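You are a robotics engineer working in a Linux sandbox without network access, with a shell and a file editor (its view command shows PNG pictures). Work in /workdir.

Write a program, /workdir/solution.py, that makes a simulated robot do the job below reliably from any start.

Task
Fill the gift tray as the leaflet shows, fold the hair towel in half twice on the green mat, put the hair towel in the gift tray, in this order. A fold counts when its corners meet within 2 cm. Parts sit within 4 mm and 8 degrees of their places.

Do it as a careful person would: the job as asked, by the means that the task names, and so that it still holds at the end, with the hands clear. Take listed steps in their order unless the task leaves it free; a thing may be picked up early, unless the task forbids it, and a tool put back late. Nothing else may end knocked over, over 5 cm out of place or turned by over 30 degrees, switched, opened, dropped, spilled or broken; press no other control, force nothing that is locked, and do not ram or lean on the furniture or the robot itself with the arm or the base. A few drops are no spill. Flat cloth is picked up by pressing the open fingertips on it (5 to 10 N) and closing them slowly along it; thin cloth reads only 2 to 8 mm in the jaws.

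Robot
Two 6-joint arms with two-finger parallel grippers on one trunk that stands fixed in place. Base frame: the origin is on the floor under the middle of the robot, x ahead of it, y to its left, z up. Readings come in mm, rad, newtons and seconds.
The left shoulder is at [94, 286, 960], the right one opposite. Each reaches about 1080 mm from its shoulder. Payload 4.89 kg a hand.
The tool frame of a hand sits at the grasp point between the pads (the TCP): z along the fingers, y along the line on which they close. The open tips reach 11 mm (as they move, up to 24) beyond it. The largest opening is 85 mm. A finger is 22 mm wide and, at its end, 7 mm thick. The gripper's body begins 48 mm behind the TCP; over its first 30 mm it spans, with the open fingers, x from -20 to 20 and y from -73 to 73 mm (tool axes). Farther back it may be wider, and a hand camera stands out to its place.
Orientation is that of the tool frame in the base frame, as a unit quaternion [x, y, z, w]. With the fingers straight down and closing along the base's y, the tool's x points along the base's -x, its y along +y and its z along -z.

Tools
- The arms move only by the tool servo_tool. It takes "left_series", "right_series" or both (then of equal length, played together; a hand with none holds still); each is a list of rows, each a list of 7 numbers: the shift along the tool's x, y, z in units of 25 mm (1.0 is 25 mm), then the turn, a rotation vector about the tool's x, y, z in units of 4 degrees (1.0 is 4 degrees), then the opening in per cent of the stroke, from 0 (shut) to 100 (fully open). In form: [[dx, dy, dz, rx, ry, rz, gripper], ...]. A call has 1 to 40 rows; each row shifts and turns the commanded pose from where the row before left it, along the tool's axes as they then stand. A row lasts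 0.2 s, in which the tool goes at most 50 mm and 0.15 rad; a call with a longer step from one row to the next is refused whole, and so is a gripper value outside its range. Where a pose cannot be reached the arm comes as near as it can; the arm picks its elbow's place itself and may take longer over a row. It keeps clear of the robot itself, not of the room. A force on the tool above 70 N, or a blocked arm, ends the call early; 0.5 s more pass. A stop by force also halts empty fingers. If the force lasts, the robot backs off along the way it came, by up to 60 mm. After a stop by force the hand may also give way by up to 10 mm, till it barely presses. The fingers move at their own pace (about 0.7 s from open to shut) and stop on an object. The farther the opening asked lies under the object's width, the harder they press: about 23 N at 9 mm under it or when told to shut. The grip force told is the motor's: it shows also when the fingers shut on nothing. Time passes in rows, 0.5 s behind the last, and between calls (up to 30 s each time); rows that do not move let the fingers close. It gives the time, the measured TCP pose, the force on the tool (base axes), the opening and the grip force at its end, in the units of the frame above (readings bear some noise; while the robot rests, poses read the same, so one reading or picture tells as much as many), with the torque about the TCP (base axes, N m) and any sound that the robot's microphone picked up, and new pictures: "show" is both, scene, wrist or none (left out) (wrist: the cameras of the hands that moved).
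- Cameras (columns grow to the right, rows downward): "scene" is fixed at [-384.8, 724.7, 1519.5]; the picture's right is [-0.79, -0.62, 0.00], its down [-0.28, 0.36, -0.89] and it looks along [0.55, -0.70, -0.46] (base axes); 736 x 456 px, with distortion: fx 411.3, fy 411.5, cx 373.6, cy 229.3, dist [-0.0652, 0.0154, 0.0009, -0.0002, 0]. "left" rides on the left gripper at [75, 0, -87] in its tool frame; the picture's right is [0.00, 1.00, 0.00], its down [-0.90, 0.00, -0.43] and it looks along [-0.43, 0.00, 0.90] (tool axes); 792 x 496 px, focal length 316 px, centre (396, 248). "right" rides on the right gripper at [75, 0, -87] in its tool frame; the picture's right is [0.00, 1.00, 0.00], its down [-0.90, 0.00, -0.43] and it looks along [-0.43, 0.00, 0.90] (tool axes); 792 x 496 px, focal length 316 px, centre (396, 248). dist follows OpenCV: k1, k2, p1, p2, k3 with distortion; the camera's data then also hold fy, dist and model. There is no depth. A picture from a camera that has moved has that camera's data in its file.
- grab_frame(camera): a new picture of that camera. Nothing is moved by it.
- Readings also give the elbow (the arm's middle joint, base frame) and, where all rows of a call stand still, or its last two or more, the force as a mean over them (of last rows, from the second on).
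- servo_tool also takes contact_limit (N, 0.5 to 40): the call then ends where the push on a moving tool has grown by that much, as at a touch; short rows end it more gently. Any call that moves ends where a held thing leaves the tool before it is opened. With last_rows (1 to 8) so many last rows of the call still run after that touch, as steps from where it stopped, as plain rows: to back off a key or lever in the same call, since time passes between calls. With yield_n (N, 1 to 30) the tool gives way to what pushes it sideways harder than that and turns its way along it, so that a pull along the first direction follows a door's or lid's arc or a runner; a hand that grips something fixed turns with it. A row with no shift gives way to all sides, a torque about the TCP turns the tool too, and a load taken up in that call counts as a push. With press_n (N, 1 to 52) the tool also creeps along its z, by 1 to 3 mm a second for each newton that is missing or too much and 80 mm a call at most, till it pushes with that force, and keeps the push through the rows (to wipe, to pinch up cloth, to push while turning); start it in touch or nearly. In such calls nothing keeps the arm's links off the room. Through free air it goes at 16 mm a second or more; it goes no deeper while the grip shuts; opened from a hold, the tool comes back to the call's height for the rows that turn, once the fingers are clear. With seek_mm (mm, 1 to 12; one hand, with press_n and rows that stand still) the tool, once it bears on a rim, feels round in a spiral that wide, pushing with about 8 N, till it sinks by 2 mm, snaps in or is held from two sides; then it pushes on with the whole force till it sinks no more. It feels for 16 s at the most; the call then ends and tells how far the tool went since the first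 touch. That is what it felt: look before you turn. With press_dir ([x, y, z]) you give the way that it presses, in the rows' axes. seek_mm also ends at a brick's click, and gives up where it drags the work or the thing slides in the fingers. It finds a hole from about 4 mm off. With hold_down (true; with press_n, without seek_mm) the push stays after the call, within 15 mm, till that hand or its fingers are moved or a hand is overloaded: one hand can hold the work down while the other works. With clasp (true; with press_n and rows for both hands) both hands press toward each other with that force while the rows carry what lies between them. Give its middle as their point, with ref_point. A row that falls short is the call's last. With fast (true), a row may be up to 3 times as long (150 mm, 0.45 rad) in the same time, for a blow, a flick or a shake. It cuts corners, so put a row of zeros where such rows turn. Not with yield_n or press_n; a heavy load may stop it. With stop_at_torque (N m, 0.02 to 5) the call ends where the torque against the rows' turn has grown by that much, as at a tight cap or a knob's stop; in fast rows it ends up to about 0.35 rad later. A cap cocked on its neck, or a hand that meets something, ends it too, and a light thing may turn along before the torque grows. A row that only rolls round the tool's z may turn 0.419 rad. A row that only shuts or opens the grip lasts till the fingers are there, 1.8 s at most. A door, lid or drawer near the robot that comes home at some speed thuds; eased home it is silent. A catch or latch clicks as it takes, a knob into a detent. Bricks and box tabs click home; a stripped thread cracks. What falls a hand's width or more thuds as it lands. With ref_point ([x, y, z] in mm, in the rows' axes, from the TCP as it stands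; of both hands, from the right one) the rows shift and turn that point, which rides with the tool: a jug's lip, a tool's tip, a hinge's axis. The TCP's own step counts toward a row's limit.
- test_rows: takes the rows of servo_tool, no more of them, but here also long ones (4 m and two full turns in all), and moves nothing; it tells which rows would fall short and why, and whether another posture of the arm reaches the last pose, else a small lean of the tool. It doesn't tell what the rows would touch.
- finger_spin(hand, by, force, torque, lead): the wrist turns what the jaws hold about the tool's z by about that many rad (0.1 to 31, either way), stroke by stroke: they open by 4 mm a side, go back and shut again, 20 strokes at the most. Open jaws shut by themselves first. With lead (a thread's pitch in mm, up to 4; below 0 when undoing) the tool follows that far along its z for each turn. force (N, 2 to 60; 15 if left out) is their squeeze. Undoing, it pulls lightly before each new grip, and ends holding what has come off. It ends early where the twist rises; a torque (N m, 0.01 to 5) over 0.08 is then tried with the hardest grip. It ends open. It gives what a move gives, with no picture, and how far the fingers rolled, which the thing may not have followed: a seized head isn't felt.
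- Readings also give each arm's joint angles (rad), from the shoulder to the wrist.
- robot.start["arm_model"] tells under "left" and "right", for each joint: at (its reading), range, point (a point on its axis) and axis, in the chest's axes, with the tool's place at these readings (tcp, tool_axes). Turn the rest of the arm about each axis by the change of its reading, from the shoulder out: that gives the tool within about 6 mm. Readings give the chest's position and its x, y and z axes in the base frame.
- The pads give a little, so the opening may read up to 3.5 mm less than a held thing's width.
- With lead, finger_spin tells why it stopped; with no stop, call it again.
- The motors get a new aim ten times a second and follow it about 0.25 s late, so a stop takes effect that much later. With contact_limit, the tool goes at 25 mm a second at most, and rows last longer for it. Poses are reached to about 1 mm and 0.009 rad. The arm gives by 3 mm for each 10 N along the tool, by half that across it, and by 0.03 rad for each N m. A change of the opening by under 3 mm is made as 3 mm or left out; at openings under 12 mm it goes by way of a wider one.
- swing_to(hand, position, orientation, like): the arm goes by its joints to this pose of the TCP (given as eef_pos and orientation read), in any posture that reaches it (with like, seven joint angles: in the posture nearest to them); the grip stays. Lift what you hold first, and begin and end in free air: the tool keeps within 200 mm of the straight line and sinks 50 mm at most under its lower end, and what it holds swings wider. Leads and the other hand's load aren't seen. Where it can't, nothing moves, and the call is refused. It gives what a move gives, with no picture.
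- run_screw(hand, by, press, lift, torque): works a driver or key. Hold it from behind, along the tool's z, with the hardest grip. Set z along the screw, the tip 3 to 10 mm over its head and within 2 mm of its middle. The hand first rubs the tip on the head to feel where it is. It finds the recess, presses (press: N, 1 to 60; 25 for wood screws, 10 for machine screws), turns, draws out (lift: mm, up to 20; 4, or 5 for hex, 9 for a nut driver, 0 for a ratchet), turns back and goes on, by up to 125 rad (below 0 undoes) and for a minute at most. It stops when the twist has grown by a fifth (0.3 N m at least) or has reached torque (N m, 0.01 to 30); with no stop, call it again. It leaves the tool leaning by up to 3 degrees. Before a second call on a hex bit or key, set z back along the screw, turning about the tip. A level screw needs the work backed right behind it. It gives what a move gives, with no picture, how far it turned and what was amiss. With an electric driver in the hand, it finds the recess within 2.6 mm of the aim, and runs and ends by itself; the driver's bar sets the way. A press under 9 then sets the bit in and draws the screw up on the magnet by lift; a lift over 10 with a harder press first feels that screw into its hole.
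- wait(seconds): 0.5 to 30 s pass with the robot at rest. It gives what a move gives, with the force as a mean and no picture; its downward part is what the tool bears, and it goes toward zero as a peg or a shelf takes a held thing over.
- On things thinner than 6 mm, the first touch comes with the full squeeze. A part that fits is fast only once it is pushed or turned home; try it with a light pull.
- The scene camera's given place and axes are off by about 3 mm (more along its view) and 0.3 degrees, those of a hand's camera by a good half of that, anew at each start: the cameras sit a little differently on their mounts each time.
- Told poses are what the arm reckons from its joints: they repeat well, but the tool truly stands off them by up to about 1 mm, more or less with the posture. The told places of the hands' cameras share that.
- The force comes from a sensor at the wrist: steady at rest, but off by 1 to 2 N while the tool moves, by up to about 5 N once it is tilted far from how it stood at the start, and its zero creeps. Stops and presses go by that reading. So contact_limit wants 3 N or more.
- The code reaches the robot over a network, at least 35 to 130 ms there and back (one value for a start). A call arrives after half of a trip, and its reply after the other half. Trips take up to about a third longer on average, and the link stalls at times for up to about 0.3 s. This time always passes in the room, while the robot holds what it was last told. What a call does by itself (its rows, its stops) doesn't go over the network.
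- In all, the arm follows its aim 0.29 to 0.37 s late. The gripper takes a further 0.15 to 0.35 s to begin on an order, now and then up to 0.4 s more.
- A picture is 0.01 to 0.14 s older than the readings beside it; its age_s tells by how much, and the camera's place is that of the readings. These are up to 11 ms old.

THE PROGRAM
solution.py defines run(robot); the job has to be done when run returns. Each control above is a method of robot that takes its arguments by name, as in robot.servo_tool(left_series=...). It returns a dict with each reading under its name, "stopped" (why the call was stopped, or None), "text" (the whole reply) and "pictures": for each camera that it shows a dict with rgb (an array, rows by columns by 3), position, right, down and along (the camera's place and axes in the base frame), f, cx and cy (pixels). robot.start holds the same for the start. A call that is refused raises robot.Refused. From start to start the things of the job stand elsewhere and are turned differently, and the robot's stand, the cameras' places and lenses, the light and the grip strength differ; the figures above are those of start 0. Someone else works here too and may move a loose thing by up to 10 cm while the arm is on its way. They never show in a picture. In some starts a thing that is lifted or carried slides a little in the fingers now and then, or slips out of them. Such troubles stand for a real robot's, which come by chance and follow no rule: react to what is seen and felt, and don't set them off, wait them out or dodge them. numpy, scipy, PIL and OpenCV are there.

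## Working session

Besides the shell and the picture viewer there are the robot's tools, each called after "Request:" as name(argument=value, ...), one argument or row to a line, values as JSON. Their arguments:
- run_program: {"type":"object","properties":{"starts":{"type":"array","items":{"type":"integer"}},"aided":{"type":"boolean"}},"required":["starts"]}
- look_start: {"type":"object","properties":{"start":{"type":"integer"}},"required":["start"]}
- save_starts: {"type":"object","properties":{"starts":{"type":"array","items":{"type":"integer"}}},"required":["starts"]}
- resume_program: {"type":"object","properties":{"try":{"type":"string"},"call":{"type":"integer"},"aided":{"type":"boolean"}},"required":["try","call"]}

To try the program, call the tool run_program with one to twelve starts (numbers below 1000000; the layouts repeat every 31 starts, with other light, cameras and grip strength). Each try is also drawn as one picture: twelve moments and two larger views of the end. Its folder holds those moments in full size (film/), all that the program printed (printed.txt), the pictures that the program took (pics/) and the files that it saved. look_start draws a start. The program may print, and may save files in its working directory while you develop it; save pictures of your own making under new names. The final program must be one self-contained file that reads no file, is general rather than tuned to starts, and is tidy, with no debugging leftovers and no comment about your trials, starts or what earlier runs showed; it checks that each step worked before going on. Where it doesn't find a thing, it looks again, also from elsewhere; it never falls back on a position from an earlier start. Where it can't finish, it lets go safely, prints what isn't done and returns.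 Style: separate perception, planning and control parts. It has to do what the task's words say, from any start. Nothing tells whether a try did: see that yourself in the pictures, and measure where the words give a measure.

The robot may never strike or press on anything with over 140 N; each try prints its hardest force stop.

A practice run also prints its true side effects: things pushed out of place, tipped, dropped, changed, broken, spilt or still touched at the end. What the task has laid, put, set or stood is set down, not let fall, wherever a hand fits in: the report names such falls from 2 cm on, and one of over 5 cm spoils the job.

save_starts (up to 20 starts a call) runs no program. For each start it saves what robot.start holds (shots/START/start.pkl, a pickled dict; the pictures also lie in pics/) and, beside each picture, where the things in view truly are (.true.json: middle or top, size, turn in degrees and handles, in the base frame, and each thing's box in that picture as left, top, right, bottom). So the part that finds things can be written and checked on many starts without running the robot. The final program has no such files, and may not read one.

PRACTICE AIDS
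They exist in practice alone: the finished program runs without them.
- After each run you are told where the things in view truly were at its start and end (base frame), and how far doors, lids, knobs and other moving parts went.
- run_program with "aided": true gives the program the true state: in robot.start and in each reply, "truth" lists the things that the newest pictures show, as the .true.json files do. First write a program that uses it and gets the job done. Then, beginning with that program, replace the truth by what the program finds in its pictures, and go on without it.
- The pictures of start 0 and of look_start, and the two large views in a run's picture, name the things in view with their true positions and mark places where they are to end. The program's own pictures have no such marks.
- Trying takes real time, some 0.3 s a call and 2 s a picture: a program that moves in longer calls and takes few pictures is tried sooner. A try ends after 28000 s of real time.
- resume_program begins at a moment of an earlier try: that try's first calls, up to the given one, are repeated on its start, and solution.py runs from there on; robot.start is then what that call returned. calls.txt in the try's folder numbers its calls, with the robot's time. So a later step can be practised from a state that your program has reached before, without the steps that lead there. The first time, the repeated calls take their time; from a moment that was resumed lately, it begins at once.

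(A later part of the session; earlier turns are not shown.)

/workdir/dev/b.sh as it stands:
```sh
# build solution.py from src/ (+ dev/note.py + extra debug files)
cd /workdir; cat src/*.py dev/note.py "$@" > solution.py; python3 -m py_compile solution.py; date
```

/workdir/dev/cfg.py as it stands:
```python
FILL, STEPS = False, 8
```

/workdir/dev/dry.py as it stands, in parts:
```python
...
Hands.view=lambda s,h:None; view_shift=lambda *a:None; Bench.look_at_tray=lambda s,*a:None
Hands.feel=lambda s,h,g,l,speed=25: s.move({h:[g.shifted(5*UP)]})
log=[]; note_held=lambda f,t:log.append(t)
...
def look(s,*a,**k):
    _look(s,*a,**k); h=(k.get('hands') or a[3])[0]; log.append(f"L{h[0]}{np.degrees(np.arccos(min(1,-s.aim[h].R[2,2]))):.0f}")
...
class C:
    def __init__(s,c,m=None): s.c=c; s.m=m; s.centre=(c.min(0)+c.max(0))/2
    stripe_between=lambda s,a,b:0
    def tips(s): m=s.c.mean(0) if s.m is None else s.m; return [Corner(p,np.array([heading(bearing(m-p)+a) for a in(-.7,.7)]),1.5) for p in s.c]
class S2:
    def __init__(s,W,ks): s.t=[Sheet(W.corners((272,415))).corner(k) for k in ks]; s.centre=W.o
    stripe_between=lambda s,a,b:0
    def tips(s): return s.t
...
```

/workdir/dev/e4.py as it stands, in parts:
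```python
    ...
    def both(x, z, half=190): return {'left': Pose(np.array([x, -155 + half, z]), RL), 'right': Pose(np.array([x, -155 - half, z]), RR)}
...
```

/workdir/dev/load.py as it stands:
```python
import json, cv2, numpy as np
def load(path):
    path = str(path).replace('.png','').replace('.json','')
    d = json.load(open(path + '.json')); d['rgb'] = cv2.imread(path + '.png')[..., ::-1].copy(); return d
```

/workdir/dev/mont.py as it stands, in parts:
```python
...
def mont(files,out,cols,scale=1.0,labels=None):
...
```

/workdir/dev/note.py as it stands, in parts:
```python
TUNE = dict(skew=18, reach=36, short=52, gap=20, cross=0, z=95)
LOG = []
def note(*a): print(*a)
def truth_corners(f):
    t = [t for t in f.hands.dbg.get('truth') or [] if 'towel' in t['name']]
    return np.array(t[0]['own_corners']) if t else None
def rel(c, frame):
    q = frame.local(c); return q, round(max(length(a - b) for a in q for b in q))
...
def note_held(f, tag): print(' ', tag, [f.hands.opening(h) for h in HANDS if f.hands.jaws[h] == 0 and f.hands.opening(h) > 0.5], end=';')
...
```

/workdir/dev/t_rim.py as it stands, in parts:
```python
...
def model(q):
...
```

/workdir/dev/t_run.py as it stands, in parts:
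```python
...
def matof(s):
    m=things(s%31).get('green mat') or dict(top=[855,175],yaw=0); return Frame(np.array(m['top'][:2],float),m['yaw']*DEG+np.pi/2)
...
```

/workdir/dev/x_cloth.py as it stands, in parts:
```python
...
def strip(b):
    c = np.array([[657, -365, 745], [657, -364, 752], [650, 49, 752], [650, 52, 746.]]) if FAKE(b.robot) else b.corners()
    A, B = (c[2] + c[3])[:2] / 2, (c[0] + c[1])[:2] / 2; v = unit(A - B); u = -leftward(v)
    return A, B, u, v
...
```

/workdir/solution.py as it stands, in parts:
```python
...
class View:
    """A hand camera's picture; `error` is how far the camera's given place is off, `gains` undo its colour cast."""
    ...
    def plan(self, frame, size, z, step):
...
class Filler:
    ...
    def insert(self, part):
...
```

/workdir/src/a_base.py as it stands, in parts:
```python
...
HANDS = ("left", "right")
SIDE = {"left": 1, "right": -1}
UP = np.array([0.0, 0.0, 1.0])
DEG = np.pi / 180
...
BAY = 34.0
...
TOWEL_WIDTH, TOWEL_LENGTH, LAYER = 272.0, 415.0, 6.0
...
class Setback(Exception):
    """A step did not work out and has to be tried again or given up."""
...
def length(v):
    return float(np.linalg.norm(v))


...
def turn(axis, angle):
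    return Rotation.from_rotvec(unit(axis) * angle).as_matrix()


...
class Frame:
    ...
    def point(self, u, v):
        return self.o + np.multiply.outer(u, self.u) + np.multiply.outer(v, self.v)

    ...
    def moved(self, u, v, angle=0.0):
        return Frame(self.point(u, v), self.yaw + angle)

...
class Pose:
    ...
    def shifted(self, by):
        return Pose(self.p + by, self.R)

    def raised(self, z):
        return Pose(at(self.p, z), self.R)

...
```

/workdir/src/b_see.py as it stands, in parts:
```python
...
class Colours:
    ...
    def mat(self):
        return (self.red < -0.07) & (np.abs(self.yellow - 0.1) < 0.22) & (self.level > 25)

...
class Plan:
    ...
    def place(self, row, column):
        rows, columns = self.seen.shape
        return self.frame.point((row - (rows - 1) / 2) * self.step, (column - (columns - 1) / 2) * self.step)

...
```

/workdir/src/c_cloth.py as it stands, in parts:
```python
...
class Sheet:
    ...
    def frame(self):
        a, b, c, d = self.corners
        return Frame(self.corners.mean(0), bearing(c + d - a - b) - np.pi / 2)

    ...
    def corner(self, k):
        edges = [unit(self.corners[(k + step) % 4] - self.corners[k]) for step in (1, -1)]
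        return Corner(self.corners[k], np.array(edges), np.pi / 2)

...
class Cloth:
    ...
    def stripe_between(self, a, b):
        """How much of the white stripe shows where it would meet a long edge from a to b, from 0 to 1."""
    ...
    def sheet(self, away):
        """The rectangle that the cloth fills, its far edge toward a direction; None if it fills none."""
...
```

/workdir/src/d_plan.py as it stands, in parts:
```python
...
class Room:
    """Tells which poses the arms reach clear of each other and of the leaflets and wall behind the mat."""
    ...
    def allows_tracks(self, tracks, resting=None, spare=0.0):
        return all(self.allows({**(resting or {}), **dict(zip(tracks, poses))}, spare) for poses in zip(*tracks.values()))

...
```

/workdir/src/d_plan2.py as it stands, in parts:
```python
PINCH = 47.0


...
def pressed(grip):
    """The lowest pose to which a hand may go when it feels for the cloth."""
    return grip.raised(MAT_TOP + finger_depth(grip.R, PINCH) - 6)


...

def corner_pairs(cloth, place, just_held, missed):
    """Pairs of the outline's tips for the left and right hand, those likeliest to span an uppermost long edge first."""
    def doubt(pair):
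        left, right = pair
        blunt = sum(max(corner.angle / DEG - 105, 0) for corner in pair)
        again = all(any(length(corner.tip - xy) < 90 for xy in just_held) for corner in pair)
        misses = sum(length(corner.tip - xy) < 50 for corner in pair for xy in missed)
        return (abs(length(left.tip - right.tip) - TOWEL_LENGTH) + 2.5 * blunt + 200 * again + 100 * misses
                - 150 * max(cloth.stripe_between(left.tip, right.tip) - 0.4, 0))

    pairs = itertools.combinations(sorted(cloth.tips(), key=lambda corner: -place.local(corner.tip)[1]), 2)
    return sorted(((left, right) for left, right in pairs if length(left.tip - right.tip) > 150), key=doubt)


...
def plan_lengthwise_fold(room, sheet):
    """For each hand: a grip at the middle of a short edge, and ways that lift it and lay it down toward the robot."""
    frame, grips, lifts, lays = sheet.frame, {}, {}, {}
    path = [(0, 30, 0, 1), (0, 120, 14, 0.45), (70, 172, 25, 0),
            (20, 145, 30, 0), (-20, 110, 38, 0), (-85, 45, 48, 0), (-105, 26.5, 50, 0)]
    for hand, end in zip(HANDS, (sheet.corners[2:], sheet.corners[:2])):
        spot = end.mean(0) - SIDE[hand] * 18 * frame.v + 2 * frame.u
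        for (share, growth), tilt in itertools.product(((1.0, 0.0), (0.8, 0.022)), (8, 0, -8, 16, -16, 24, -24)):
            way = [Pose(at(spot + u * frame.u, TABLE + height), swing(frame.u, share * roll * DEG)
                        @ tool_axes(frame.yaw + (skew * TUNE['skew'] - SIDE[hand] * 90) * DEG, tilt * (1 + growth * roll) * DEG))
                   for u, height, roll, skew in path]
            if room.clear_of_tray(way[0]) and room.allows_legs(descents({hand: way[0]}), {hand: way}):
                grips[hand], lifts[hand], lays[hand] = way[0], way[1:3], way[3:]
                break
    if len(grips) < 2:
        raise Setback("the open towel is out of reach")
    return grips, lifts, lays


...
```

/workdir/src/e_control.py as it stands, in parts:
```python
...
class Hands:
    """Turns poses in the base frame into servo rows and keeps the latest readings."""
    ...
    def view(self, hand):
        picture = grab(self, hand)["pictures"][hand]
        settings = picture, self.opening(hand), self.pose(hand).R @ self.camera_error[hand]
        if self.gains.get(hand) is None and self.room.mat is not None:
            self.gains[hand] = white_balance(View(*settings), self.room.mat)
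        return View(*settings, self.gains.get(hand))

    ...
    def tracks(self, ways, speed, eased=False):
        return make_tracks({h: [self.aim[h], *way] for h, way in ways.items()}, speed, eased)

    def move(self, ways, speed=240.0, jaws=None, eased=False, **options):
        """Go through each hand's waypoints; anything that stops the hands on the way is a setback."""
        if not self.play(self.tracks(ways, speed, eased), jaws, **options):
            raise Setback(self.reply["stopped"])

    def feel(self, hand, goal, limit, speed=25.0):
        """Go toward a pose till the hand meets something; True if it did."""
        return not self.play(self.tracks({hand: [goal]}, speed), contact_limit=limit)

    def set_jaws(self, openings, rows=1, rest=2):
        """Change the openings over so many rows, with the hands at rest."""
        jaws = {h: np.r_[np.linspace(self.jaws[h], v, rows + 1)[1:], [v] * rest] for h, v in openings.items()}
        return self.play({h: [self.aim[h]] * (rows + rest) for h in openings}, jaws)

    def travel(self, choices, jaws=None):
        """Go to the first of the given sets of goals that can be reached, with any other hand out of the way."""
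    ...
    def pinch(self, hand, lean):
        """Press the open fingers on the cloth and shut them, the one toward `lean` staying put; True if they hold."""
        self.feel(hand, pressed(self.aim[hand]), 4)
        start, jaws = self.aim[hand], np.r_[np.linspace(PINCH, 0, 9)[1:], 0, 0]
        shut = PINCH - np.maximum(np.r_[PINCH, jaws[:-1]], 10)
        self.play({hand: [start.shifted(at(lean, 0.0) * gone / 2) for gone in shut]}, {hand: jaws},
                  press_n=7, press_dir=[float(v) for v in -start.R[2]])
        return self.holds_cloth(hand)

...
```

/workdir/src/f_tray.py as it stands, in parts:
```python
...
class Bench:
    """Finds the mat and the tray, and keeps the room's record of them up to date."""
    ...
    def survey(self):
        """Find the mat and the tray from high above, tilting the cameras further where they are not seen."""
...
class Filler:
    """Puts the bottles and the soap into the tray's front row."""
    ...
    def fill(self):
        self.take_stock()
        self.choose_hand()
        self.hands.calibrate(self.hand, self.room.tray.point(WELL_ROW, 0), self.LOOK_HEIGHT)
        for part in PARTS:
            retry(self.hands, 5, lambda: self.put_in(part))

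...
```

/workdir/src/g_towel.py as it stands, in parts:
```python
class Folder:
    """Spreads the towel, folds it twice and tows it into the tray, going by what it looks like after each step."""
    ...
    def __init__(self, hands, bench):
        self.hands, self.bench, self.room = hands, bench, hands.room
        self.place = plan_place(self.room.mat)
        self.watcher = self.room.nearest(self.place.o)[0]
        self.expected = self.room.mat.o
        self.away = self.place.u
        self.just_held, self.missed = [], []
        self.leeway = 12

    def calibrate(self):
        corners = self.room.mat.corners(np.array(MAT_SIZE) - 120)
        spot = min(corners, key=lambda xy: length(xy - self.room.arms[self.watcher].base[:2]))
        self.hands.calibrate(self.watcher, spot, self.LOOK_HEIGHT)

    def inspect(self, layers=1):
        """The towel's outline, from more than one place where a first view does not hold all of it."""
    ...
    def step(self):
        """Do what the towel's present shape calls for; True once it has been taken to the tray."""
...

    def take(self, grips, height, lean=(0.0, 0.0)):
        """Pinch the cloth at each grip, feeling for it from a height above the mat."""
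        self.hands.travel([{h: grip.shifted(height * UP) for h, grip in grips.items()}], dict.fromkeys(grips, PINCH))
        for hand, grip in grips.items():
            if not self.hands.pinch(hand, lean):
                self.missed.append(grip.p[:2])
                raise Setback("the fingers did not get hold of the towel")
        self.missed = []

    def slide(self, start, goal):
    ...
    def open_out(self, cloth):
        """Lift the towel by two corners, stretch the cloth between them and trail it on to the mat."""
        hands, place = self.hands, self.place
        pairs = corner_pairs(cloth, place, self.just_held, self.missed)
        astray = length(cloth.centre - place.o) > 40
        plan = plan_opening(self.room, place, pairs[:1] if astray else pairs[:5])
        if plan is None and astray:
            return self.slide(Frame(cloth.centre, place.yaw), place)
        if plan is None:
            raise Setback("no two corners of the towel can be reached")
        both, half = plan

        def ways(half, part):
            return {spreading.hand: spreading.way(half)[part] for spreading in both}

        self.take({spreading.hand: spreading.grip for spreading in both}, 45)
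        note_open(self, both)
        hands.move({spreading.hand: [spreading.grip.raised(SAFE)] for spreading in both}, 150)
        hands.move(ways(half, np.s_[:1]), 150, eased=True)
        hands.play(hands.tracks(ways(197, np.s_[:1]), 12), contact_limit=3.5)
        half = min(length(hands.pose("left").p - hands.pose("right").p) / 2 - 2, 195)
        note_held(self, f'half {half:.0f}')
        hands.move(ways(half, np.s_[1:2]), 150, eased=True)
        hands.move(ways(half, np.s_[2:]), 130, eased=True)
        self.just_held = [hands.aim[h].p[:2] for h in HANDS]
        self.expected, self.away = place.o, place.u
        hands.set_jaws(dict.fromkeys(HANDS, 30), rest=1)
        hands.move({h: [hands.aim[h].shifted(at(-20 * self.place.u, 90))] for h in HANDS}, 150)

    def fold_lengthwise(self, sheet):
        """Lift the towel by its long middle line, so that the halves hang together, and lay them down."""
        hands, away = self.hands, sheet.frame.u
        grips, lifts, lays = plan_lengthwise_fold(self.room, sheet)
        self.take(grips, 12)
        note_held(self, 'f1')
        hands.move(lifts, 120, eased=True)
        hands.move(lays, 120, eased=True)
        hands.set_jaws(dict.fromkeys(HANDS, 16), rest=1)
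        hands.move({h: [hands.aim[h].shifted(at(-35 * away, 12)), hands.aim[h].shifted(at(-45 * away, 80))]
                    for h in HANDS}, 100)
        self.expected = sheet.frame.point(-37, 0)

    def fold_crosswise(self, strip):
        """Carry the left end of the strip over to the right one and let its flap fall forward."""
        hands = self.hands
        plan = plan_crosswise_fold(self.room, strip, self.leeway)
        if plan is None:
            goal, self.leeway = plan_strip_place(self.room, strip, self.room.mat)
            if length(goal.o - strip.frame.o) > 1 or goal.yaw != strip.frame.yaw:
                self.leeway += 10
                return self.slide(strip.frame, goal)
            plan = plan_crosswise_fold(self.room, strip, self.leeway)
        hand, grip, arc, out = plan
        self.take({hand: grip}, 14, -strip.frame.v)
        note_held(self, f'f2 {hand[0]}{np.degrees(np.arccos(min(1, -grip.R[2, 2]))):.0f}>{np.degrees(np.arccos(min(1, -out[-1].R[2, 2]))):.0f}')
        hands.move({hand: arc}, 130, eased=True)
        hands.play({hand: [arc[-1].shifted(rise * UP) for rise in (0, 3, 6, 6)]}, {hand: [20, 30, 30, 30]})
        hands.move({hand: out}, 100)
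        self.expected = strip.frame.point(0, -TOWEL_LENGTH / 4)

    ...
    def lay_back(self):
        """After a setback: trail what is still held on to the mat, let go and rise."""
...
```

```bash
cd /workdir
cat > dev/t_st.py <<'EOF'
import sys; sys.path.insert(0,'dev')
exec(open('solution.py').read()); note=lambda *a:None
from load import load; from t_run import matof; from mont import mont
def sweep(views,F,size,zs,step=1.0,sig=5):
    out=[]
    for z in zs:
        D=[]
        for v in views:
            L=np.log(v.plan(F,size,z,step).rgb.mean(-1)+4); d=L-cv2.GaussianBlur(L,(0,0),2.5/step); D.append(d)
        g=lambda x:cv2.GaussianBlur(x,(0,0),sig/step)
        out.append(g(D[0]*D[1])/np.sqrt(g(D[0]**2)*g(D[1]**2)+1e-12))
    return np.array(out)
if __name__=='__main__':
    ims=[]
    for r in ('035_start9','035_start1','035_start0'):
        M=matof(int(r.split('start')[1])); ds=[load(f'runs/{r}/pics/{k}_right') for k in ('009','011')]; print([d['position'] for d in ds])
        vs=[View(d,0) for d in ds]; zs=np.arange(730,800,1.0); S=sweep(vs,M,(340,400),zs)
        H=zs[S.argmax(0)]; ims+=[np.clip(vs[1].plan(M,(340,400),750,1).rgb,0,255).astype(np.uint8)[...,::-1].copy(),cv2.applyColorMap(np.uint8((H-730)/70*255),cv2.COLORMAP_TURBO),cv2.cvtColor(np.uint8(np.clip(S.max(0),0,1)*255),cv2.COLOR_GRAY2BGR)]
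    mont(ims,'view/a.png',3,0.8)
EOF
rm -f view/a.png; python3 dev/t_st.py
```

```text
[[669.8, -231.2, 1189.4], [699.0, -51.3, 1189.2]]
[[715.5, -388.0, 1190.0], [744.3, -207.9, 1190.5]]
[[670.0, -332.7, 1189.1], [699.0, -151.7, 1189.1]]
```

View /workdir/view/a.png

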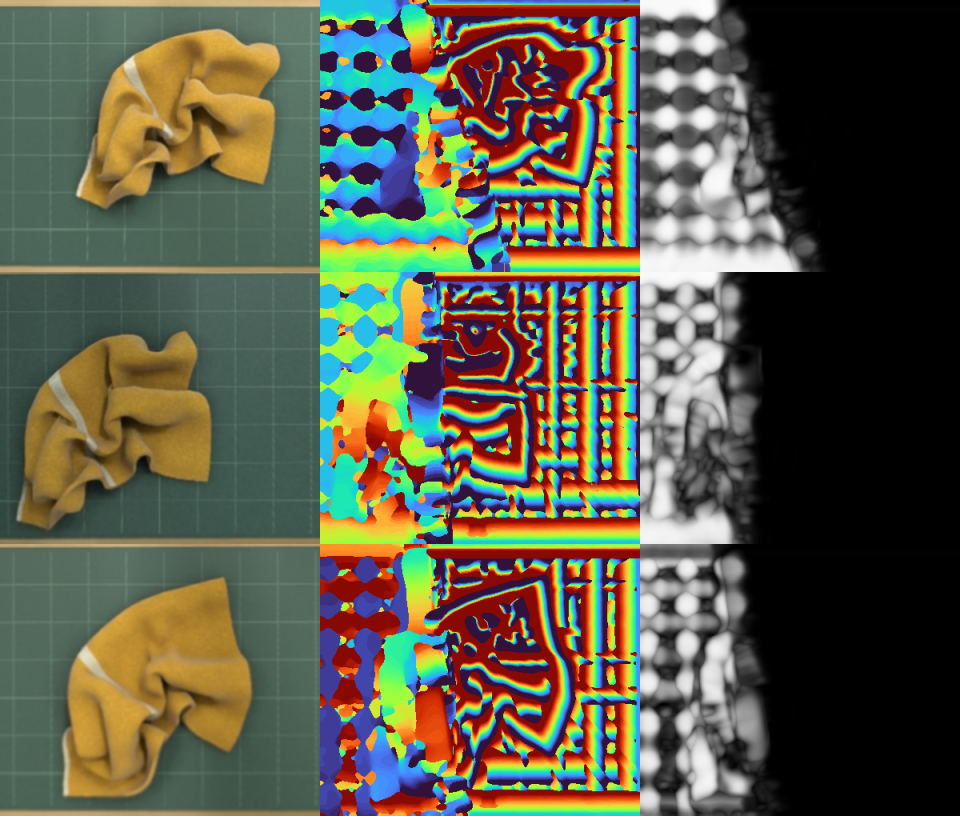

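```bash
cd /workdir; grep -i -H "setback\|down" runs/03[0-2]*/printed.txt | cut -c1-260; tail -1 runs/031_start*/calls.txt | grep servo
```

```text
runs/030_start1/printed.txt:down [0.6 0.  0.8] [0.1 0.2 0.4] 31.5
runs/030_start1/printed.txt:down [-0.3  0.4 -0.3] [ 0.2 -0.1  0.6] 31.5
runs/030_start1/printed.txt:down [ 0.2 -0.5  0.5] [-0.2  0.1  1. ] 32.1
runs/030_start1/printed.txt:down [0.  0.5 0.1] [ 0.7 -0.5  1.1] 27.9
runs/030_start17/printed.txt:down [0.1 0.2 0.4] [0.2 0.2 1.4] 31.6
runs/030_start17/printed.txt:SETBACK the conditioner is not to be seen
runs/030_start17/printed.txt:SETBACK the conditioner is not to be seen
runs/030_start17/printed.txt:SETBACK the conditioner is not to be seen
runs/030_start17/printed.txt:SETBACK the conditioner is not to be seen
runs/030_start17/printed.txt:SETBACK the conditioner is not to be seen
runs/030_start20/printed.txt:SETBACK stopped in row 2 (right hand): the held thing left the tool; the commanded pose is now the measured one
runs/030_start20/printed.txt:down [0.4 0.1 4.9] [0.  0.7 1.5] 31.1
runs/030_start20/printed.txt:down [-0.1  0.2 -0.3] [ 0.4 -0.3  0.9] 31.4
runs/030_start20/printed.txt:down [-0.2  0.3  3.9] [-0.2  0.1  1.1] 31.1
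runs/030_start20/printed.txt:SETBACK the soap is not in the jaws
runs/030_start20/printed.txt:SETBACK the fingers met something above the soap
runs/030_start20/printed.txt:down [ 0.6 -0.7 -0.1] [0.5 0.  0.8] 28.1
runs/030_start28/printed.txt:down [0.1 0.4 6.5] [ 0.6 -0.2  1.3] 31.5
runs/030_start28/printed.txt:down [0.4 0.1 0.2] [0.6 0.  0.7] 31.5
runs/030_start28/printed.txt:down [-0.6  0.8 18.6] [ 0.5  0.3 -0.9] 31.5
runs/030_start28/printed.txt:down [ 1.3 -0.4 14.6] [ 0.5  0.2 -0.9] 28.1
runs/031_start11/printed.txt:SETBACK the shampoo has moved
runs/031_start11/printed.txt:SETBACK the shampoo has moved
runs/031_start11/printed.txt:SETBACK the shampoo has moved
runs/031_start11/printed.txt:SETBACK the shampoo has moved
runs/031_start11/printed.txt:SETBACK the shampoo has moved
runs/031_start13/printed.txt:SETBACK the conditioner has moved
runs/031_start13/printed.txt:SETBACK the conditioner has moved
runs/031_start13/printed.txt:SETBACK the conditioner has moved
runs/031_start13/printed.txt:SETBACK the conditioner has moved
runs/031_start13/printed.txt:SETBACK the conditioner has moved
runs/031_start17/printed.txt:down shampoo 4.2 [ 0.3 -0.1  0.7] stopped in row 12 (left hand): the force on the tool changed by as much as was asked; the 
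runs/031_start17/printed.txt:SETBACK the shower gel has moved
runs/031_start17/printed.txt:SETBACK the shower gel has moved
runs/031_start17/printed.txt:SETBACK the shower gel has moved
runs/031_start17/printed.txt:SETBACK the shower gel has moved
runs/031_start2/printed.txt:SETBACK the shampoo has moved
runs/031_start2/printed.txt:SETBACK the shampoo has moved
runs/031_start2/printed.txt:SETBACK the conditioner has moved
runs/031_start2/printed.txt:SETBACK the conditioner has moved
runs/031_start2/printed.txt:SETBACK the conditioner has moved
runs/031_start2/printed.txt:SETBACK the shower gel has moved
runs/031_start2/printed.txt:SETBACK the shower gel has moved
runs/031_start2/printed.txt:SETBACK the shower gel has moved
runs/031_start2/printed.txt:SETBACK the soap has moved
runs/031_start2/printed.txt:SETBACK the soap has moved
runs/031_start2/printed.txt:SETBACK the soap has moved
runs/031_start2/printed.txt:SETBACK the soap has moved
runs/031_start2/printed.txt:SETBACK the soap has moved
runs/031_start22/printed.txt:SETBACK the conditioner has moved
runs/031_start22/printed.txt:SETBACK the conditioner has moved
runs/031_start22/printed.txt:SETBACK the conditioner has moved
runs/031_start22/printed.txt:SETBACK stopped in row 6 (left hand): the held thing left the tool; the commanded pose is now the measured one
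runs/031_start25/printed.txt:SETBACK the shampoo has moved
runs/031_start25/printed.txt:SETBACK the shampoo has moved
runs/031_start25/printed.txt:SETBACK the shampoo has moved
runs/031_start25/printed.txt:SETBACK the shampoo has moved
runs/031_start25/printed.txt:SETBACK the shampoo has moved
runs/031_start3/printed.txt:SETBACK the shower gel has moved
runs/031_start3/printed.txt:SETBACK the shower gel has moved
runs/031_start3/printed.txt:SETBACK the shower gel has moved
runs/031_start3/printed.txt:SETBACK the shower gel has moved
runs/031_start5/printed.txt:SETBACK the shampoo has moved
runs/031_start5/printed.txt:SETBACK the shampoo has moved
runs/031_start5/printed.txt:SETBACK the shampoo has moved
runs/031_start5/printed.txt:SETBACK the shampoo has moved
runs/031_start5/printed.txt:SETBACK the shampoo has moved
runs/031_start7/printed.txt:SETBACK the shampoo has moved
runs/031_start7/printed.txt:SETBACK the shampoo has moved
runs/031_start7/printed.txt:SETBACK the shampoo has moved
runs/031_start7/printed.txt:SETBACK the shampoo has moved
runs/031_start7/printed.txt:SETBACK the shampoo has moved
runs/031_start9/printed.txt:SETBACK the conditioner has moved
runs/031_start9/printed.txt:SETBACK the conditioner has moved
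runs/031_start9/printed.txt:SETBACK the conditioner has moved
runs/031_start9/printed.txt:SETBACK the conditioner has moved
runs/031_start9/printed.txt:SETBACK the conditioner has movedtail: option used in invalid context -- 1
```

```bash
cd /workdir; cat runs/031_start22/calls.txt | awk '{printf "%s:%s:%s ",$1,$2,substr($4,1,1)}'; echo; cat runs/031_start22/printed.txt | cut -c1-100; python3 - <<'EOF'
import glob,json
for f in sorted(glob.glob('runs/031_start22/pics/*left.json')):
    d=json.load(open(f)); print(f[-13:-10],[round(x) for x in d['position']],end='; ')
EOF
```

```text
1:1.5:s 2:1.5:g 3:1.6:g 4:5.5:s 5:5.6:g 6:10.2:s 7:10.2:g 8:16.6:s 9:16.6:g 10:19.2:s 11:19.2:g 12:20.6:s 13:20.6:g 14:22.4:s 15:24.7:s 16:27.0:s 17:28.4:s 18:30.1:s 19:30.1:g 20:32.1:s 21:32.2:g 22:35.5:s 23:37.3:s 24:38.5:s 25:39.6:s 26:39.6:g 27:41.0:s 28:41.0:g 29:42.3:s 30:42.4:g 31:44.1:s 32:45.0:s 33:46.0:s 34:46.1:g 35:47.4:s 36:47.5:g 37:49.2:s 38:50.0:s 39:51.1:s 40:51.2:g 41:52.5:s 42:52.6:g 43:54.3:s 44:55.1:s 45:56.2:s 46:56.2:g 47:57.6:s 48:57.6:g 49:58.6:s 50:60.8:s 51:63.1:s 52:64.6:s 53:66.7:s 54:66.8:g 55:68.5:s 56:71.2:s 57:72.3:s 58:73.6:s 59:73.6:g 60:75.1:s 61:75.2:g 62:76.5:s 63:76.5:g 64:77.9:s 65:77.9:g 66:78.8:s 67:81.1:s 68:83.6:s 69:85.2:s 70:87.1:s 71:87.2:g 72:89.2:s 73:89.2:g 74:92.6:s 75:95.3:s 76:96.6:s 77:97.7:s 78:97.7:g 79:99.0:s 80:99.1:g 81:100.7:s 82:100.8:g 83:101.7:s 84:104.0:s 85:106.5:s 86:107.9:s 87:109.2:s 88:109.2:g 89:111.2:s 90:111.3:g 91:114.5:s 92:116.0:s 93:117.3:s 94:118.3:s 95:118.4:g 96:121.6:s 97:121.6:g 
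pregrasp [0.2 4.7]
SETBACK the conditioner has moved
pregrasp [0.2 4.7]
SETBACK the conditioner has moved
pregrasp [0.2 5. ]
SETBACK the conditioner has moved
SETBACK stopped in row 6 (left hand): the held thing left the tool; the commanded pose is now the me
mat [772.5  -7.5] 0 118.3
000 [421, 355, 1168]; 002 [404, 355, 1249]; 006 [717, 380, 1080]; 008 [727, 380, 995]; 011 [728, 380, 994]; 013 [632, 531, 994]; 015 [634, 609, 951]; 023 [727, 478, 994]; 025 [730, 557, 923]; 031 [729, 482, 995]; 034 [624, 438, 995]; 036 [626, 516, 951]; 041 [628, 441, 994]; 043 [627, 516, 950]; 048 [627, 440, 994]; 050 [627, 516, 951]; 055 [627, 441, 994]; 057 [626, 516, 951]; 064 [730, 425, 994]; 071 [628, 439, 994]; 073 [733, 422, 994]; 075 [646, 334, 994]; 077 [646, 409, 951]; 085 [730, 365, 995]; 087 [731, 439, 924]; 094 [730, 366, 993]; 096 [638, 262, 994]; 098 [613, 334, 937]; 105 [730, 297, 993]; 108 [729, 369, 909]; 114 [729, 293, 994]; 
```

```bash
cd /workdir; python3 - <<'EOF'
import re
def sub(f,a,b):
    s=open(f).read(); assert s.count(a)==1,(f,a,s.count(a)); open(f,'w').write(s.replace(a,b))
sub('src/d_plan2.py','PINCH = 47.0\n','''# Openings in mm with which a pinch takes the top layer of two, a single layer, and both layers of two.
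NIP, PINCH, GRASP = 24.0, 47.0, 52.0
''')
sub('src/d_plan2.py','''def corner_pairs(cloth, place, just_held, missed):''','''def corner_pairs(cloth, place, held, missed):''')
sub('src/d_plan2.py','''        again = all(any(length(corner.tip - xy) < 90 for xy in just_held) for corner in pair)
        misses = sum(length(corner.tip - xy) < 50 for corner in pair for xy in missed)
        return (abs(length(left.tip - right.tip) - TOWEL_LENGTH) + 2.5 * blunt + 200 * again + 100 * misses
                - 150 * max(cloth.stripe_between(left.tip, right.tip) - 0.4, 0))
''','''        again = sum(length(left.tip - a) < 90 and length(right.tip - b) < 90 for a, b in held[-3:])
        misses = sum(length(corner.tip - xy) < 50 for corner in pair for xy in missed)
        striped = max(cloth.stripe_between(left.tip, right.tip) - 0.4, 0) / 0.6
        return (abs(length(left.tip - right.tip) - TOWEL_LENGTH) + 2.5 * blunt + 100 * misses
                - 90 * striped + again * (200 - 150 * striped))
''')
sub('src/d_plan2.py','''spot = end.mean(0) - SIDE[hand] * 18 * frame.v''','''spot = end.mean(0) - SIDE[hand] * 22 * frame.v''')
sub('src/e_control.py','''        """Press the open fingers on the cloth and shut them, the one toward `lean` staying put; True if they hold."""
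        self.feel(hand, pressed(self.aim[hand]), 4)
        start, jaws = self.aim[hand], np.r_[np.linspace(PINCH, 0, 9)[1:], 0, 0]
        shut = PINCH - np.maximum(np.r_[PINCH, jaws[:-1]], 10)
''','''        """Press the open fingers on the cloth and shut them, the one toward `lean` staying put; True if they hold."""
        start, opening = self.aim[hand], self.jaws[hand]
        jaws = np.r_[np.linspace(opening, 0, 11)[1:], 0, 0]
        shut = opening - np.maximum(np.r_[opening, jaws[:-1]], 10)
''')
sub('src/g_towel.py','''        self.just_held, self.missed = [], []
''','''        self.held, self.missed = [], []
        self.doubled, self.area = False, 0.0
''')
sub('src/g_towel.py','''    def take(self, grips, height, lean=(0.0, 0.0)):
        """Pinch the cloth at each grip, feeling for it from a height above the mat."""
        self.hands.travel([{h: grip.shifted(height * UP) for h, grip in grips.items()}], dict.fromkeys(grips, PINCH))
        for hand, grip in grips.items():
            if not self.hands.pinch(hand, lean):
                self.missed.append(grip.p[:2])
                raise Setback("the fingers did not get hold of the towel")
        self.missed = []
''','''    def take(self, grips, height, openings, lean=(0.0, 0.0)):
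        """Pinch the cloth at each grip, feeling for it from a height; each opening is tried in turn."""
        hands = self.hands
        hands.travel([{h: grip.shifted(height * UP) for h, grip in grips.items()}], dict.fromkeys(grips, openings[0]))
        for hand, grip in grips.items():
            hands.feel(hand, pressed(grip), 4)
        for hand, grip in grips.items():
            further = list(openings[1:])
            while not hands.pinch(hand, lean):
                note_held(self, f'MISS {hand[0]} {hands.opening(hand)}')
                if not further:
                    self.missed.append(grip.p[:2])
                    raise Setback("the fingers did not get hold of the towel")
                hands.set_jaws({hand: NIP}, rest=1)
                hands.move({hand: [grip.raised(hands.aim[hand].p[2] + 20)]}, 100)
                hands.set_jaws({hand: further.pop(0)}, rest=1)
                hands.feel(hand, pressed(grip), 4)
        self.missed = []
''')
sub('src/g_towel.py','corner_pairs(cloth, place, self.just_held, self.missed)','corner_pairs(cloth, place, self.held, self.missed)')
sub('src/g_towel.py','''        self.take({spreading.hand: spreading.grip for spreading in both}, 45)
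''','''        share = cloth.area / (TOWEL_WIDTH * TOWEL_LENGTH)
        doubled = share < 0.66 and share < self.share + 0.06
        self.take({spreading.hand: spreading.grip for spreading in both}, 45, (NIP, PINCH) if doubled else (PINCH, GRASP))
        self.share = 0.0 if doubled else share
        note('nip' * doubled, end='')
''')
sub('src/g_towel.py','''        self.doubled, self.area = False, 0.0
''','''        self.share = 0.0
''')
sub('src/g_towel.py','''        self.just_held = [hands.aim[h].p[:2] for h in HANDS]
''','''        self.held.append([hands.aim[h].p[:2] for h in HANDS])
''')
sub('src/g_towel.py','''        self.take(grips, 12)
''','''        self.take(grips, 12, (PINCH, GRASP))
        self.held, self.share = [[lays[h][-1].p[:2] for h in HANDS]] * 2, 1.0
''')
sub('src/g_towel.py','''        self.take({hand: grip}, 14, -strip.frame.v)
''','''        self.held, self.share = [], 1.0
        self.take({hand: grip}, 14, [GRASP], -strip.frame.v)
''')
sub('dev/note.py','reach=36, short=52','reach=38.5, short=55')
sub('dev/note.py','def note(*a): print(*a)','def note(*a, **k): print(*a, **k)')
EOF
cat > dev/x2.py <<'EOF'
def closeups(f, xy, yaws, hs=HANDS, height=270):
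    hands = f.hands
    try:
        hands.look(xy, height, yaws, hs, slants=(0, 10, 20, 30), lead=5.0)
        h = min(hs, key=lambda h: length(hands.aim[h].p[:2] - xy)); side = hands.aim[h].R[:, 1]
        for s in (1, -1):
            g = hands.aim[h].shifted(s * 60 * side)
            if hands.room.allows_tracks(hands.tracks({h: [g]}, 200), hands.aim): hands.move({h: [g]}); hands.view(h); break
    except Setback as e: print('no closeup', e)
def run(robot):
    hands = Hands(robot, Room(robot.start)); bench = Bench(hands); bench.survey()
    if FILL:
        try: Filler(hands, bench).fill()
        except Setback as e: print('GAVE UP', e)
    f = Folder(hands, bench); f.calibrate()
    force = [FORCE and int(hands.room.mat.o[0] * 7 + robot.start['left_eef_pos'][0] * 10) % 2 + 1]
    f2, stow = f.fold_crosswise, f.stow
    def wrap_(fn, k):
        def g(sheet):
            closeups(f, sheet.frame.o, [f.place.yaw], [f.watcher], 300 if k == 1 else 250)
            if force[0] == k:
                force[0] = 0; print(' FORCED', end=''); f.open_out(f.inspect()); return False
            return fn(sheet)
        return g
    f.fold_crosswise, f.stow = wrap_(f2, 1), wrap_(stow, 2)
    for k in range(STEPS):
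        try:
            if hands.reply['time'] > TMAX: break
            if f.step():
                t = hands.room.tray; closeups(f, t.point(BAY, 0), t.yaw + np.array([0, 2, 1, -1]) * 90 * DEG)
                c = truth_corners(f); q, S = rel(c[np.argsort(c[:, 2])], t.moved(BAY, 0)); print('TRAY S', S, q.round().astype(int).tolist(), np.sort(c[:, 2]))
                break
        except Setback as e:
            print('SETBACK', str(e)[:90])
            try: f.lay_back()
            except Setback as e: print('LAYBACK', e); break
EOF
echo "FILL, STEPS, FORCE, TMAX = False, 20, True, 620" > dev/cfg.py
bash dev/b.sh dev/cfg.py dev/x2.py; sed -i 's/^Hands.feel=/Hands.pinch=lambda s,h,l:(s.set_jaws({h:0}),True)[1]\nHands.feel=/; s/    def __init__(s,c,m=None): s.c=c;/    area=40000\n    def __init__(s,c,m=None): s.c=c;/; s/^class S2:/class S2:\n    area=100000/' dev/dry.py; time python3 dev/dry.py 2>&1 | cut -c1-220
```

```text
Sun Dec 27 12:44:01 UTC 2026
nip0 [ 775. -155.] 0 [ 793. -155.] o-10,44/0,20 o+114,20/0,20 o-10,44/0,20 o+114,20/0,20 f2 r0>0 spine l 4s
nip1 [ 825. -205.] 0 [ 793. -205.] o+126,20/0,20 o-126,44/0,20 o-10,44/0,20 o+126,20/0,20 f2 r0>0 spine l 6s
nip3 [855. 175.] 90 [793. 185.] o+10,20/0,20 o-114,32/0,44 o-114,32/0,44 o+114,20/26,20 slide l [-20. -12.] 0 f2 l0>12 slide l [116. 159.] 90 spine r 6s
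nip4 [ 825. -105.] 0 [ 793. -105.] o-10,32/14,20 o+114,20/0,20 o-10,32/0,20 o+114,20/0,20 f2 r0>0 spine l 4s
nip5 [825.  -5.] 0 [793.  -5.] o-10,32/0,32 o+10,20/0,20 o-10,20/0,20 o+10,20/0,20 f2 r12>12 spine l 3s
nip7 [ 775. -105.] 0 [ 793. -105.] o-10,32/0,20 o+114,20/0,20 o-10,32/0,20 o+114,20/0,20 f2 r0>0 spine l 4s
nip8 [775.  -5.] 0 [793.  -5.] o-10,32/0,32 o+10,20/0,20 o-10,20/0,20 o+10,20/0,20 f2 r12>12 spine l 4s
nip9 [775. -55.] 0 [793. -55.] o-10,32/0,20 o+114,20/0,20 o-10,32/0,20 o+114,20/0,20 f2 r12>12 spine l 5s
nip12 [825. -55.] 0 [793. -55.] o-10,32/0,20 o+114,20/0,20 o-10,32/0,20 o+114,20/0,20 f2 r12>12 spine l 3s
nip14 [775.  45.] 0 [793.  18.] o+10,20/0,20 o-10,20/0,32 o-10,20/0,32 o+10,20/0,20 slide l [-20.   0.] 0 f2 r12>12 spine l 6s
nip17 [855.  75.] 90 [793.  85.] slide l [-146.   16.] 0 o+10,20/0,20 o-114,44/0,32 o-126,44/0,32 o+126,20/14,20 slide l [-40. -12.] 0 f2 r22>22 slide l [136. 159.] 90 spine r 6s
nip20 [ 799. -269.] 45 [ 822. -246.] o+114,32/14,20 o-10,20/0,54 o-10,20/0,54 o+10,20/26,20 slide r [-40.  12.] -15 f2 r0>12 spine l 7s
nip28 [825.  95.] 0 [793.  68.] o-10,20/14,32 o+10,20/14,20 o-10,20/0,32 o+10,20/14,20 slide l [20. 24.] -15 f2 l0>12 spine l 5s
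real	1m27.024s
user	1m13.317s
sys	0m0.372s
```

Request:
run_program(
  starts=[3,17,18,20,28,14,7,8,2,6,10,24],
  aided=true,
)

```text
start 3: the program ran to its end; ended at 437 s after 172 calls; force stops 0; side effects: none; picture: runs/037_start3/film.png
truly, at the start (base frame, mm): mini shampoo middle [336.0, 19.0, 782.0], turned -123.0 degrees; mini conditioner middle [392.0, 36.0, 782.0], turned -1.0 degrees; mini shower gel middle [477.0, 52.0, 782.0], turned 20.0 degrees; wrapped soap middle [572.0, 35.0, 760.0], turned -25.0 degrees; hair towel middle [873.0, 176.0, 766.0], its own corners [[882.0, 167.0, 745.0], [936.0, 310.0, 752.0], [815.0, 239.0, 781.0], [762.0, 43.0, 745.0]], 30% lying open; gift tray top [465.0, 264.0, 745.0], turned -90.0 degrees; gift leaflet middle [732.0, 515.0, 873.0], turned 11.0 degrees; gift tray middle [465.0, 230.0, 757.0], turned -90.0 degrees
truly, at the end (base frame, mm): mini shampoo middle [336.0, 19.0, 782.0], turned -123.0 degrees; mini conditioner middle [392.0, 36.0, 782.0], turned -1.0 degrees; mini shower gel middle [477.0, 52.0, 782.0], turned 20.0 degrees; wrapped soap middle [563.0, 38.0, 760.0], turned -23.0 degrees; hair towel middle [828.0, 176.0, 745.0], its own corners [[929.0, 399.0, 743.0], [657.0, 355.0, 747.0], [736.0, -46.0, 730.0], [999.0, 4.0, 744.0]], 98% lying open; green mat top [855.0, 175.0, 742.0], turned 0.0 degrees
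truly, parts that move: red mailer left inner wall turns from 90 (shut) to 0 (open) degrees: -0 at the start, -0 to -0 on the way, -0 at the end; red mailer left back ear turns from 90 (shut) to 0 (open) degrees: 0 at the start, 0 to 0 on the way, 0 at the end; red mailer left lid wing turns from 90 (shut) to 0 (open) degrees: 0 at the start, 0 to 0 on the way, 0 at the end; red mailer left outer wall turns from 90 (shut) to 0 (open) degrees: -0 at the start, -0 to -0 on the way, -0 at the end; red mailer left front ear turns from 90 (shut) to 0 (open) degrees: -0 at the start, -0 to -0 on the way, -0 at the end
shift -2.5 1.0 0.94
t15 a0.30  
  open-1 [(1,34),(3,32)] [6.1, 4.2];  half 195 [5.3, 4.2];t70 a0.62  
  open+1 [(0,31),(3,18)] [4.2, 2.3];  half 180 [4.2, 1.9];t114 a1.01 (7,7) [278,279,418,408] [[-1,5],[-3,1],[-2,3],[13,-23]]
  f1 [5.7, 6.1];SETBACK stopped in row 13 (left hand): the arm was blocked (forearm on something outside); the com
t161 a0.52 (6,12) [142,144,415,423] [[-9,8],[-3,0],[-7,-1],[-1,-8]]
 FORCED  MISS l 0.0 [];  MISS r 1.5 [6.5, 1.5];nip  open+1 [(0,29),(2,21)] [6.5, 8.0];  half 172 [5.7, 7.6];t247 a0.60  
  open+1 [(0,32),(2,63)] [6.5, 5.3];  half 178 [4.6, 4.9];t300 a0.91 (8,12) [232,274,418,401] [[12,6],[-54,19],[-2,3],[0,0]]
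  open-1 [(1,33),(3,37)] [4.2, 8.4];  half 195 [4.2, 6.1];t348 a0.60  
nip  open+1 [(0,32),(3,55)] [4.2, 3.4];  half 165 [4.2, 3.4];t395 a1.00 (8,14) [274,270,415,395] [[11,6],[5,-4],[4,2],[-1,0]]
SETBACK the open towel is out of reach
t398 a1.00 (8,15) [275,269,414,394] [[11,6],[5,-5],[5,2],[-1,0]]
SETBACK the open towel is out of reach
t402 a1.00 (8,15) [274,270,415,394] [[11,6],[6,-5],[4,2],[-1,0]]
SETBACK the open towel is out of reach
t406 a1.00 (8,14) [274,270,415,397] [[11,6],[5,-3],[4,2],[-1,0]]
SETBACK the open towel is out of reach
t409 a1.00 (8,14) [274,270,415,395] [[11,6],[5,-4],[5,2],[-1,0]]
SETBACK the open towel is out of reach
t413 a1.00 (8,15) [273,270,414,395] [[11,6],[6,-4],[4,2],[-1,0]]
SETBACK the open towel is out of reach
t416 a1.00 (8,15) [273,270,415,396] [[11,6],[6,-4],[4,2],[-1,0]]
SETBACK the open towel is out of reach
t420 a1.00 (8,14) [273,270,415,396] [[11,6],[6,-3],[4,2],[-1,0]]
SETBACK the open towel is out of reach
t423 a1.00 (8,15) [274,271,415,395] [[11,6],[5,-4],[4,2],[-1,0]]
SETBACK the open towel is out of reach
t426 a1.00 (7,14) [273,270,415,397] [[12,6],[6,-2],[5,2],[0,0]]
SETBACK the open towel is out of reach
t430 a1.00 (7,15) [273,270,415,395] [[11,6],[5,-4],[4,2],[-1,0]]
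SETBACK the open towel is out of reach
t433 a1.00 (8,14) [273,270,414,397] [[11,5],[7,-3],[4,2],[-1,-1]]
SETBACK the open towel is out of reach
t437 a1.00 (7,13) [274,270,415,397] [[12,6],[6,-3],[5,1],[-1,0]]
SETBACK the open towel is out of reach

start 17: the program ran to its end; ended at 320 s after 113 calls; force stops 0; side effects: wk towel is still touched; picture: runs/037_start17/film.png
truly, at the start (base frame, mm): mini shampoo middle [328.0, -40.0, 782.0], turned 164.0 degrees; mini conditioner middle [441.0, -79.0, 782.0], turned 117.0 degrees; mini shower gel middle [508.0, -54.0, 782.0], turned 59.0 degrees; wrapped soap middle [574.0, -64.0, 760.0], turned -1.0 degrees; hair towel middle [955.0, 61.0, 763.0], its own corners [[966.0, 45.0, 745.0], [1069.0, 152.0, 746.0], [835.0, 145.0, 745.0], [810.0, -13.0, 745.0]], 34% lying open; green mat top [855.0, 75.0, 742.0], turned 0.0 degrees; gift tray top [465.0, 164.0, 745.0], turned -90.0 degrees; gift leaflet middle [760.0, 409.0, 873.0], turned -4.0 degrees; gift tray middle [465.0, 130.0, 757.0], turned -90.0 degrees
truly, at the end (base frame, mm): mini shampoo middle [328.0, -40.0, 782.0], turned 164.0 degrees; mini conditioner middle [441.0, -79.0, 782.0], turned 117.0 degrees; mini shower gel middle [508.0, -54.0, 782.0], turned 59.0 degrees; wrapped soap middle [574.0, -63.0, 760.0], turned -1.0 degrees; hair towel middle [903.0, 108.0, 1002.0], its own corners [[829.0, 103.0, 1076.0], [874.0, 149.0, 1069.0], [916.0, 70.0, 796.0], [933.0, 118.0, 800.0]], 11% lying open; green mat top [855.0, 75.0, 742.0], turned 0.0 degrees; gift tray top [460.0, 163.0, 745.0], turned -89.0 degrees
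truly, parts that move: red mailer left inner wall turns from 90 (shut) to 0 (open) degrees: -0 at the start, -0 to -0 on the way, -0 at the end; red mailer left wall top turns from 90 (shut) to 0 (open) degrees: -0 at the start, -0 to -0 on the way, -0 at the end; red mailer left outer wall turns from 90 (shut) to 0 (open) degrees: -0 at the start, -0 to -0 on the way, -0 at the end; red mailer left back ear turns from 90 (shut) to 0 (open) degrees: 0 at the start, 0 to 0 on the way, 0 at the end; red mailer left front ear turns from 90 (shut) to 0 (open) degrees: -0 at the start, -0 to -0 on the way, -0 at the end; red mailer left lid wing turns from 90 (shut) to 0 (open) degrees: 0 at the start, 0 to 0 on the way, 0 at the end
shift 2.0 -0.5 0.94
t23 a0.34  
  slide l [-145.   33.] 0 [];t39 a0.53  
  open-1 [(1,35),(3,31)] [4.5, 4.8];  half 195 [3.9, 4.5];t86 a0.61  
  MISS r 0.0 [6.4];  MISS r 0.0 [6.4];SETBACK the fingers did not get hold of the towel
t141 a0.60  
  MISS l 0.0 [];  MISS l 0.0 [];SETBACK the fingers did not get hold of the towel
t177 a0.60  
  open-1 [(0,35),(3,26)] [6.4, 8.4];  half 160 [4.5, 6.4];t223 a0.81 (4,13) [225,223,398,415] [[41,1],[1,-2],[-2,-6],[32,-3]]
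  open+1 [(1,24),(2,34)] [8.4, 7.6];  half 175 [4.8, 4.5];t275 a1.01 (3,12) [270,265,425,411] [[2,12],[3,7],[3,3],[-1,5]]
  f1 [8.1, 6.4];t320 a0.35  
SETBACK the towel is out of reach
LAYBACK the arms cannot take that way

start 18: the program ran to its end; ended at 216 s after 179 calls; force stops 0; side effects: wk towel on the floor; picture: runs/037_start18/film.png
truly, at the start (base frame, mm): mini shampoo middle [330.0, -89.0, 782.0], turned 41.0 degrees; mini conditioner middle [432.0, -75.0, 782.0], turned -3.0 degrees; mini shower gel middle [497.0, -56.0, 782.0], turned -2.0 degrees; wrapped soap middle [561.0, -56.0, 760.0], turned -17.0 degrees; hair towel middle [905.0, 54.0, 763.0], its own corners [[912.0, 45.0, 746.0], [1016.0, 150.0, 746.0], [797.0, 144.0, 745.0], [758.0, -53.0, 745.0]], 35% lying open; green mat top [855.0, 75.0, 742.0], turned 0.0 degrees; gift tray top [465.0, 164.0, 745.0], turned -90.0 degrees; gift leaflet middle [796.0, 433.0, 873.0], turned -10.0 degrees; gift tray middle [465.0, 130.0, 757.0], turned -90.0 degrees
truly, at the end (base frame, mm): mini shampoo middle [330.0, -89.0, 782.0], turned 41.0 degrees; mini conditioner middle [432.0, -75.0, 782.0], turned -3.0 degrees; mini shower gel middle [497.0, -56.0, 782.0], turned -2.0 degrees; wrapped soap middle [561.0, -56.0, 760.0], turned -17.0 degrees; hair towel middle [899.0, -140.0, 29.0], its own corners [[922.0, -40.0, 3.0], [896.0, -211.0, 5.0], [1028.0, -37.0, 3.0], [822.0, -171.0, 88.0]], 27% lying open; green mat top [855.0, 75.0, 742.0], turned 0.0 degrees; gift tray top [465.0, 164.0, 745.0], turned -90.0 degrees
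truly, parts that move: red mailer left inner wall turns from 90 (shut) to 0 (open) degrees: -0 at the start, -0 to -0 on the way, -0 at the end; red mailer left back ear turns from 90 (shut) to 0 (open) degrees: 0 at the start, 0 to 0 on the way, 0 at the end; red mailer left outer wall turns from 90 (shut) to 0 (open) degrees: -0 at the start, -0 to -0 on the way, -0 at the end; red mailer left lid wing turns from 90 (shut) to 0 (open) degrees: 0 at the start, 0 to 0 on the way, 0 at the end; red mailer left front ear turns from 90 (shut) to 0 (open) degrees: -0 at the start, -0 to -0 on the way, -0 at the end; red mailer back wall turns from 90 (shut) to 0 (open) degrees: -0 at the start, -0 to -0 on the way, -0 at the end; red mailer lid turns from 90 (shut) to 0 (open) degrees: -0 at the start, -0 to -0 on the way, -0 at the end
shift 3.5 1.0 0.94
t22 a0.36  
  open+1 [(1,32),(3,34)] [2.4, 4.5];  half 192 [4.5];SETBACK the towel is not to be seen
SETBACK the towel is not to be seen
SETBACK the towel is not to be seen
SETBACK the towel is not to be seen
SETBACK the towel is not to be seen
SETBACK the towel is not to be seen
SETBACK the towel is not to be seen
SETBACK the towel is not to be seen
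SETBACK the towel is not to be seen
SETBACK the towel is not to be seen
SETBACK the towel is not to be seen
SETBACK the towel is not to be seen
SETBACK the towel is not to be seen
SETBACK the towel is not to be seen
SETBACK the towel is not to be seen
SETBACK the towel is not to be seen
SETBACK the towel is not to be seen
SETBACK the towel is not to be seen
SETBACK the towel is not to be seen

start 20: the program ran to its end; ended at 459 s after 161 calls; force stops 0; side effects: wk towel is still touched; picture: runs/037_start20/film.png
truly, at the start (base frame, mm): mini shampoo middle [406.0, -67.0, 782.0], turned 59.0 degrees; mini conditioner middle [504.0, -160.0, 782.0], turned -127.0 degrees; mini shower gel middle [465.0, -96.0, 782.0], turned -148.0 degrees; wrapped soap middle [433.0, -138.0, 760.0], turned 39.0 degrees; hair towel middle [829.0, -282.0, 761.0], its own corners [[833.0, -297.0, 745.0], [980.0, -239.0, 747.0], [751.0, -161.0, 745.0], [660.0, -291.0, 745.0]], 36% lying open; green mat top [799.0, -269.0, 742.0], turned -45.0 degrees; gift tray top [586.0, 70.0, 745.0], turned -135.0 degrees; gift tray middle [562.0, 46.0, 757.0], turned -135.0 degrees; gift leaflet middle [944.0, 92.0, 873.0], turned -49.0 degrees
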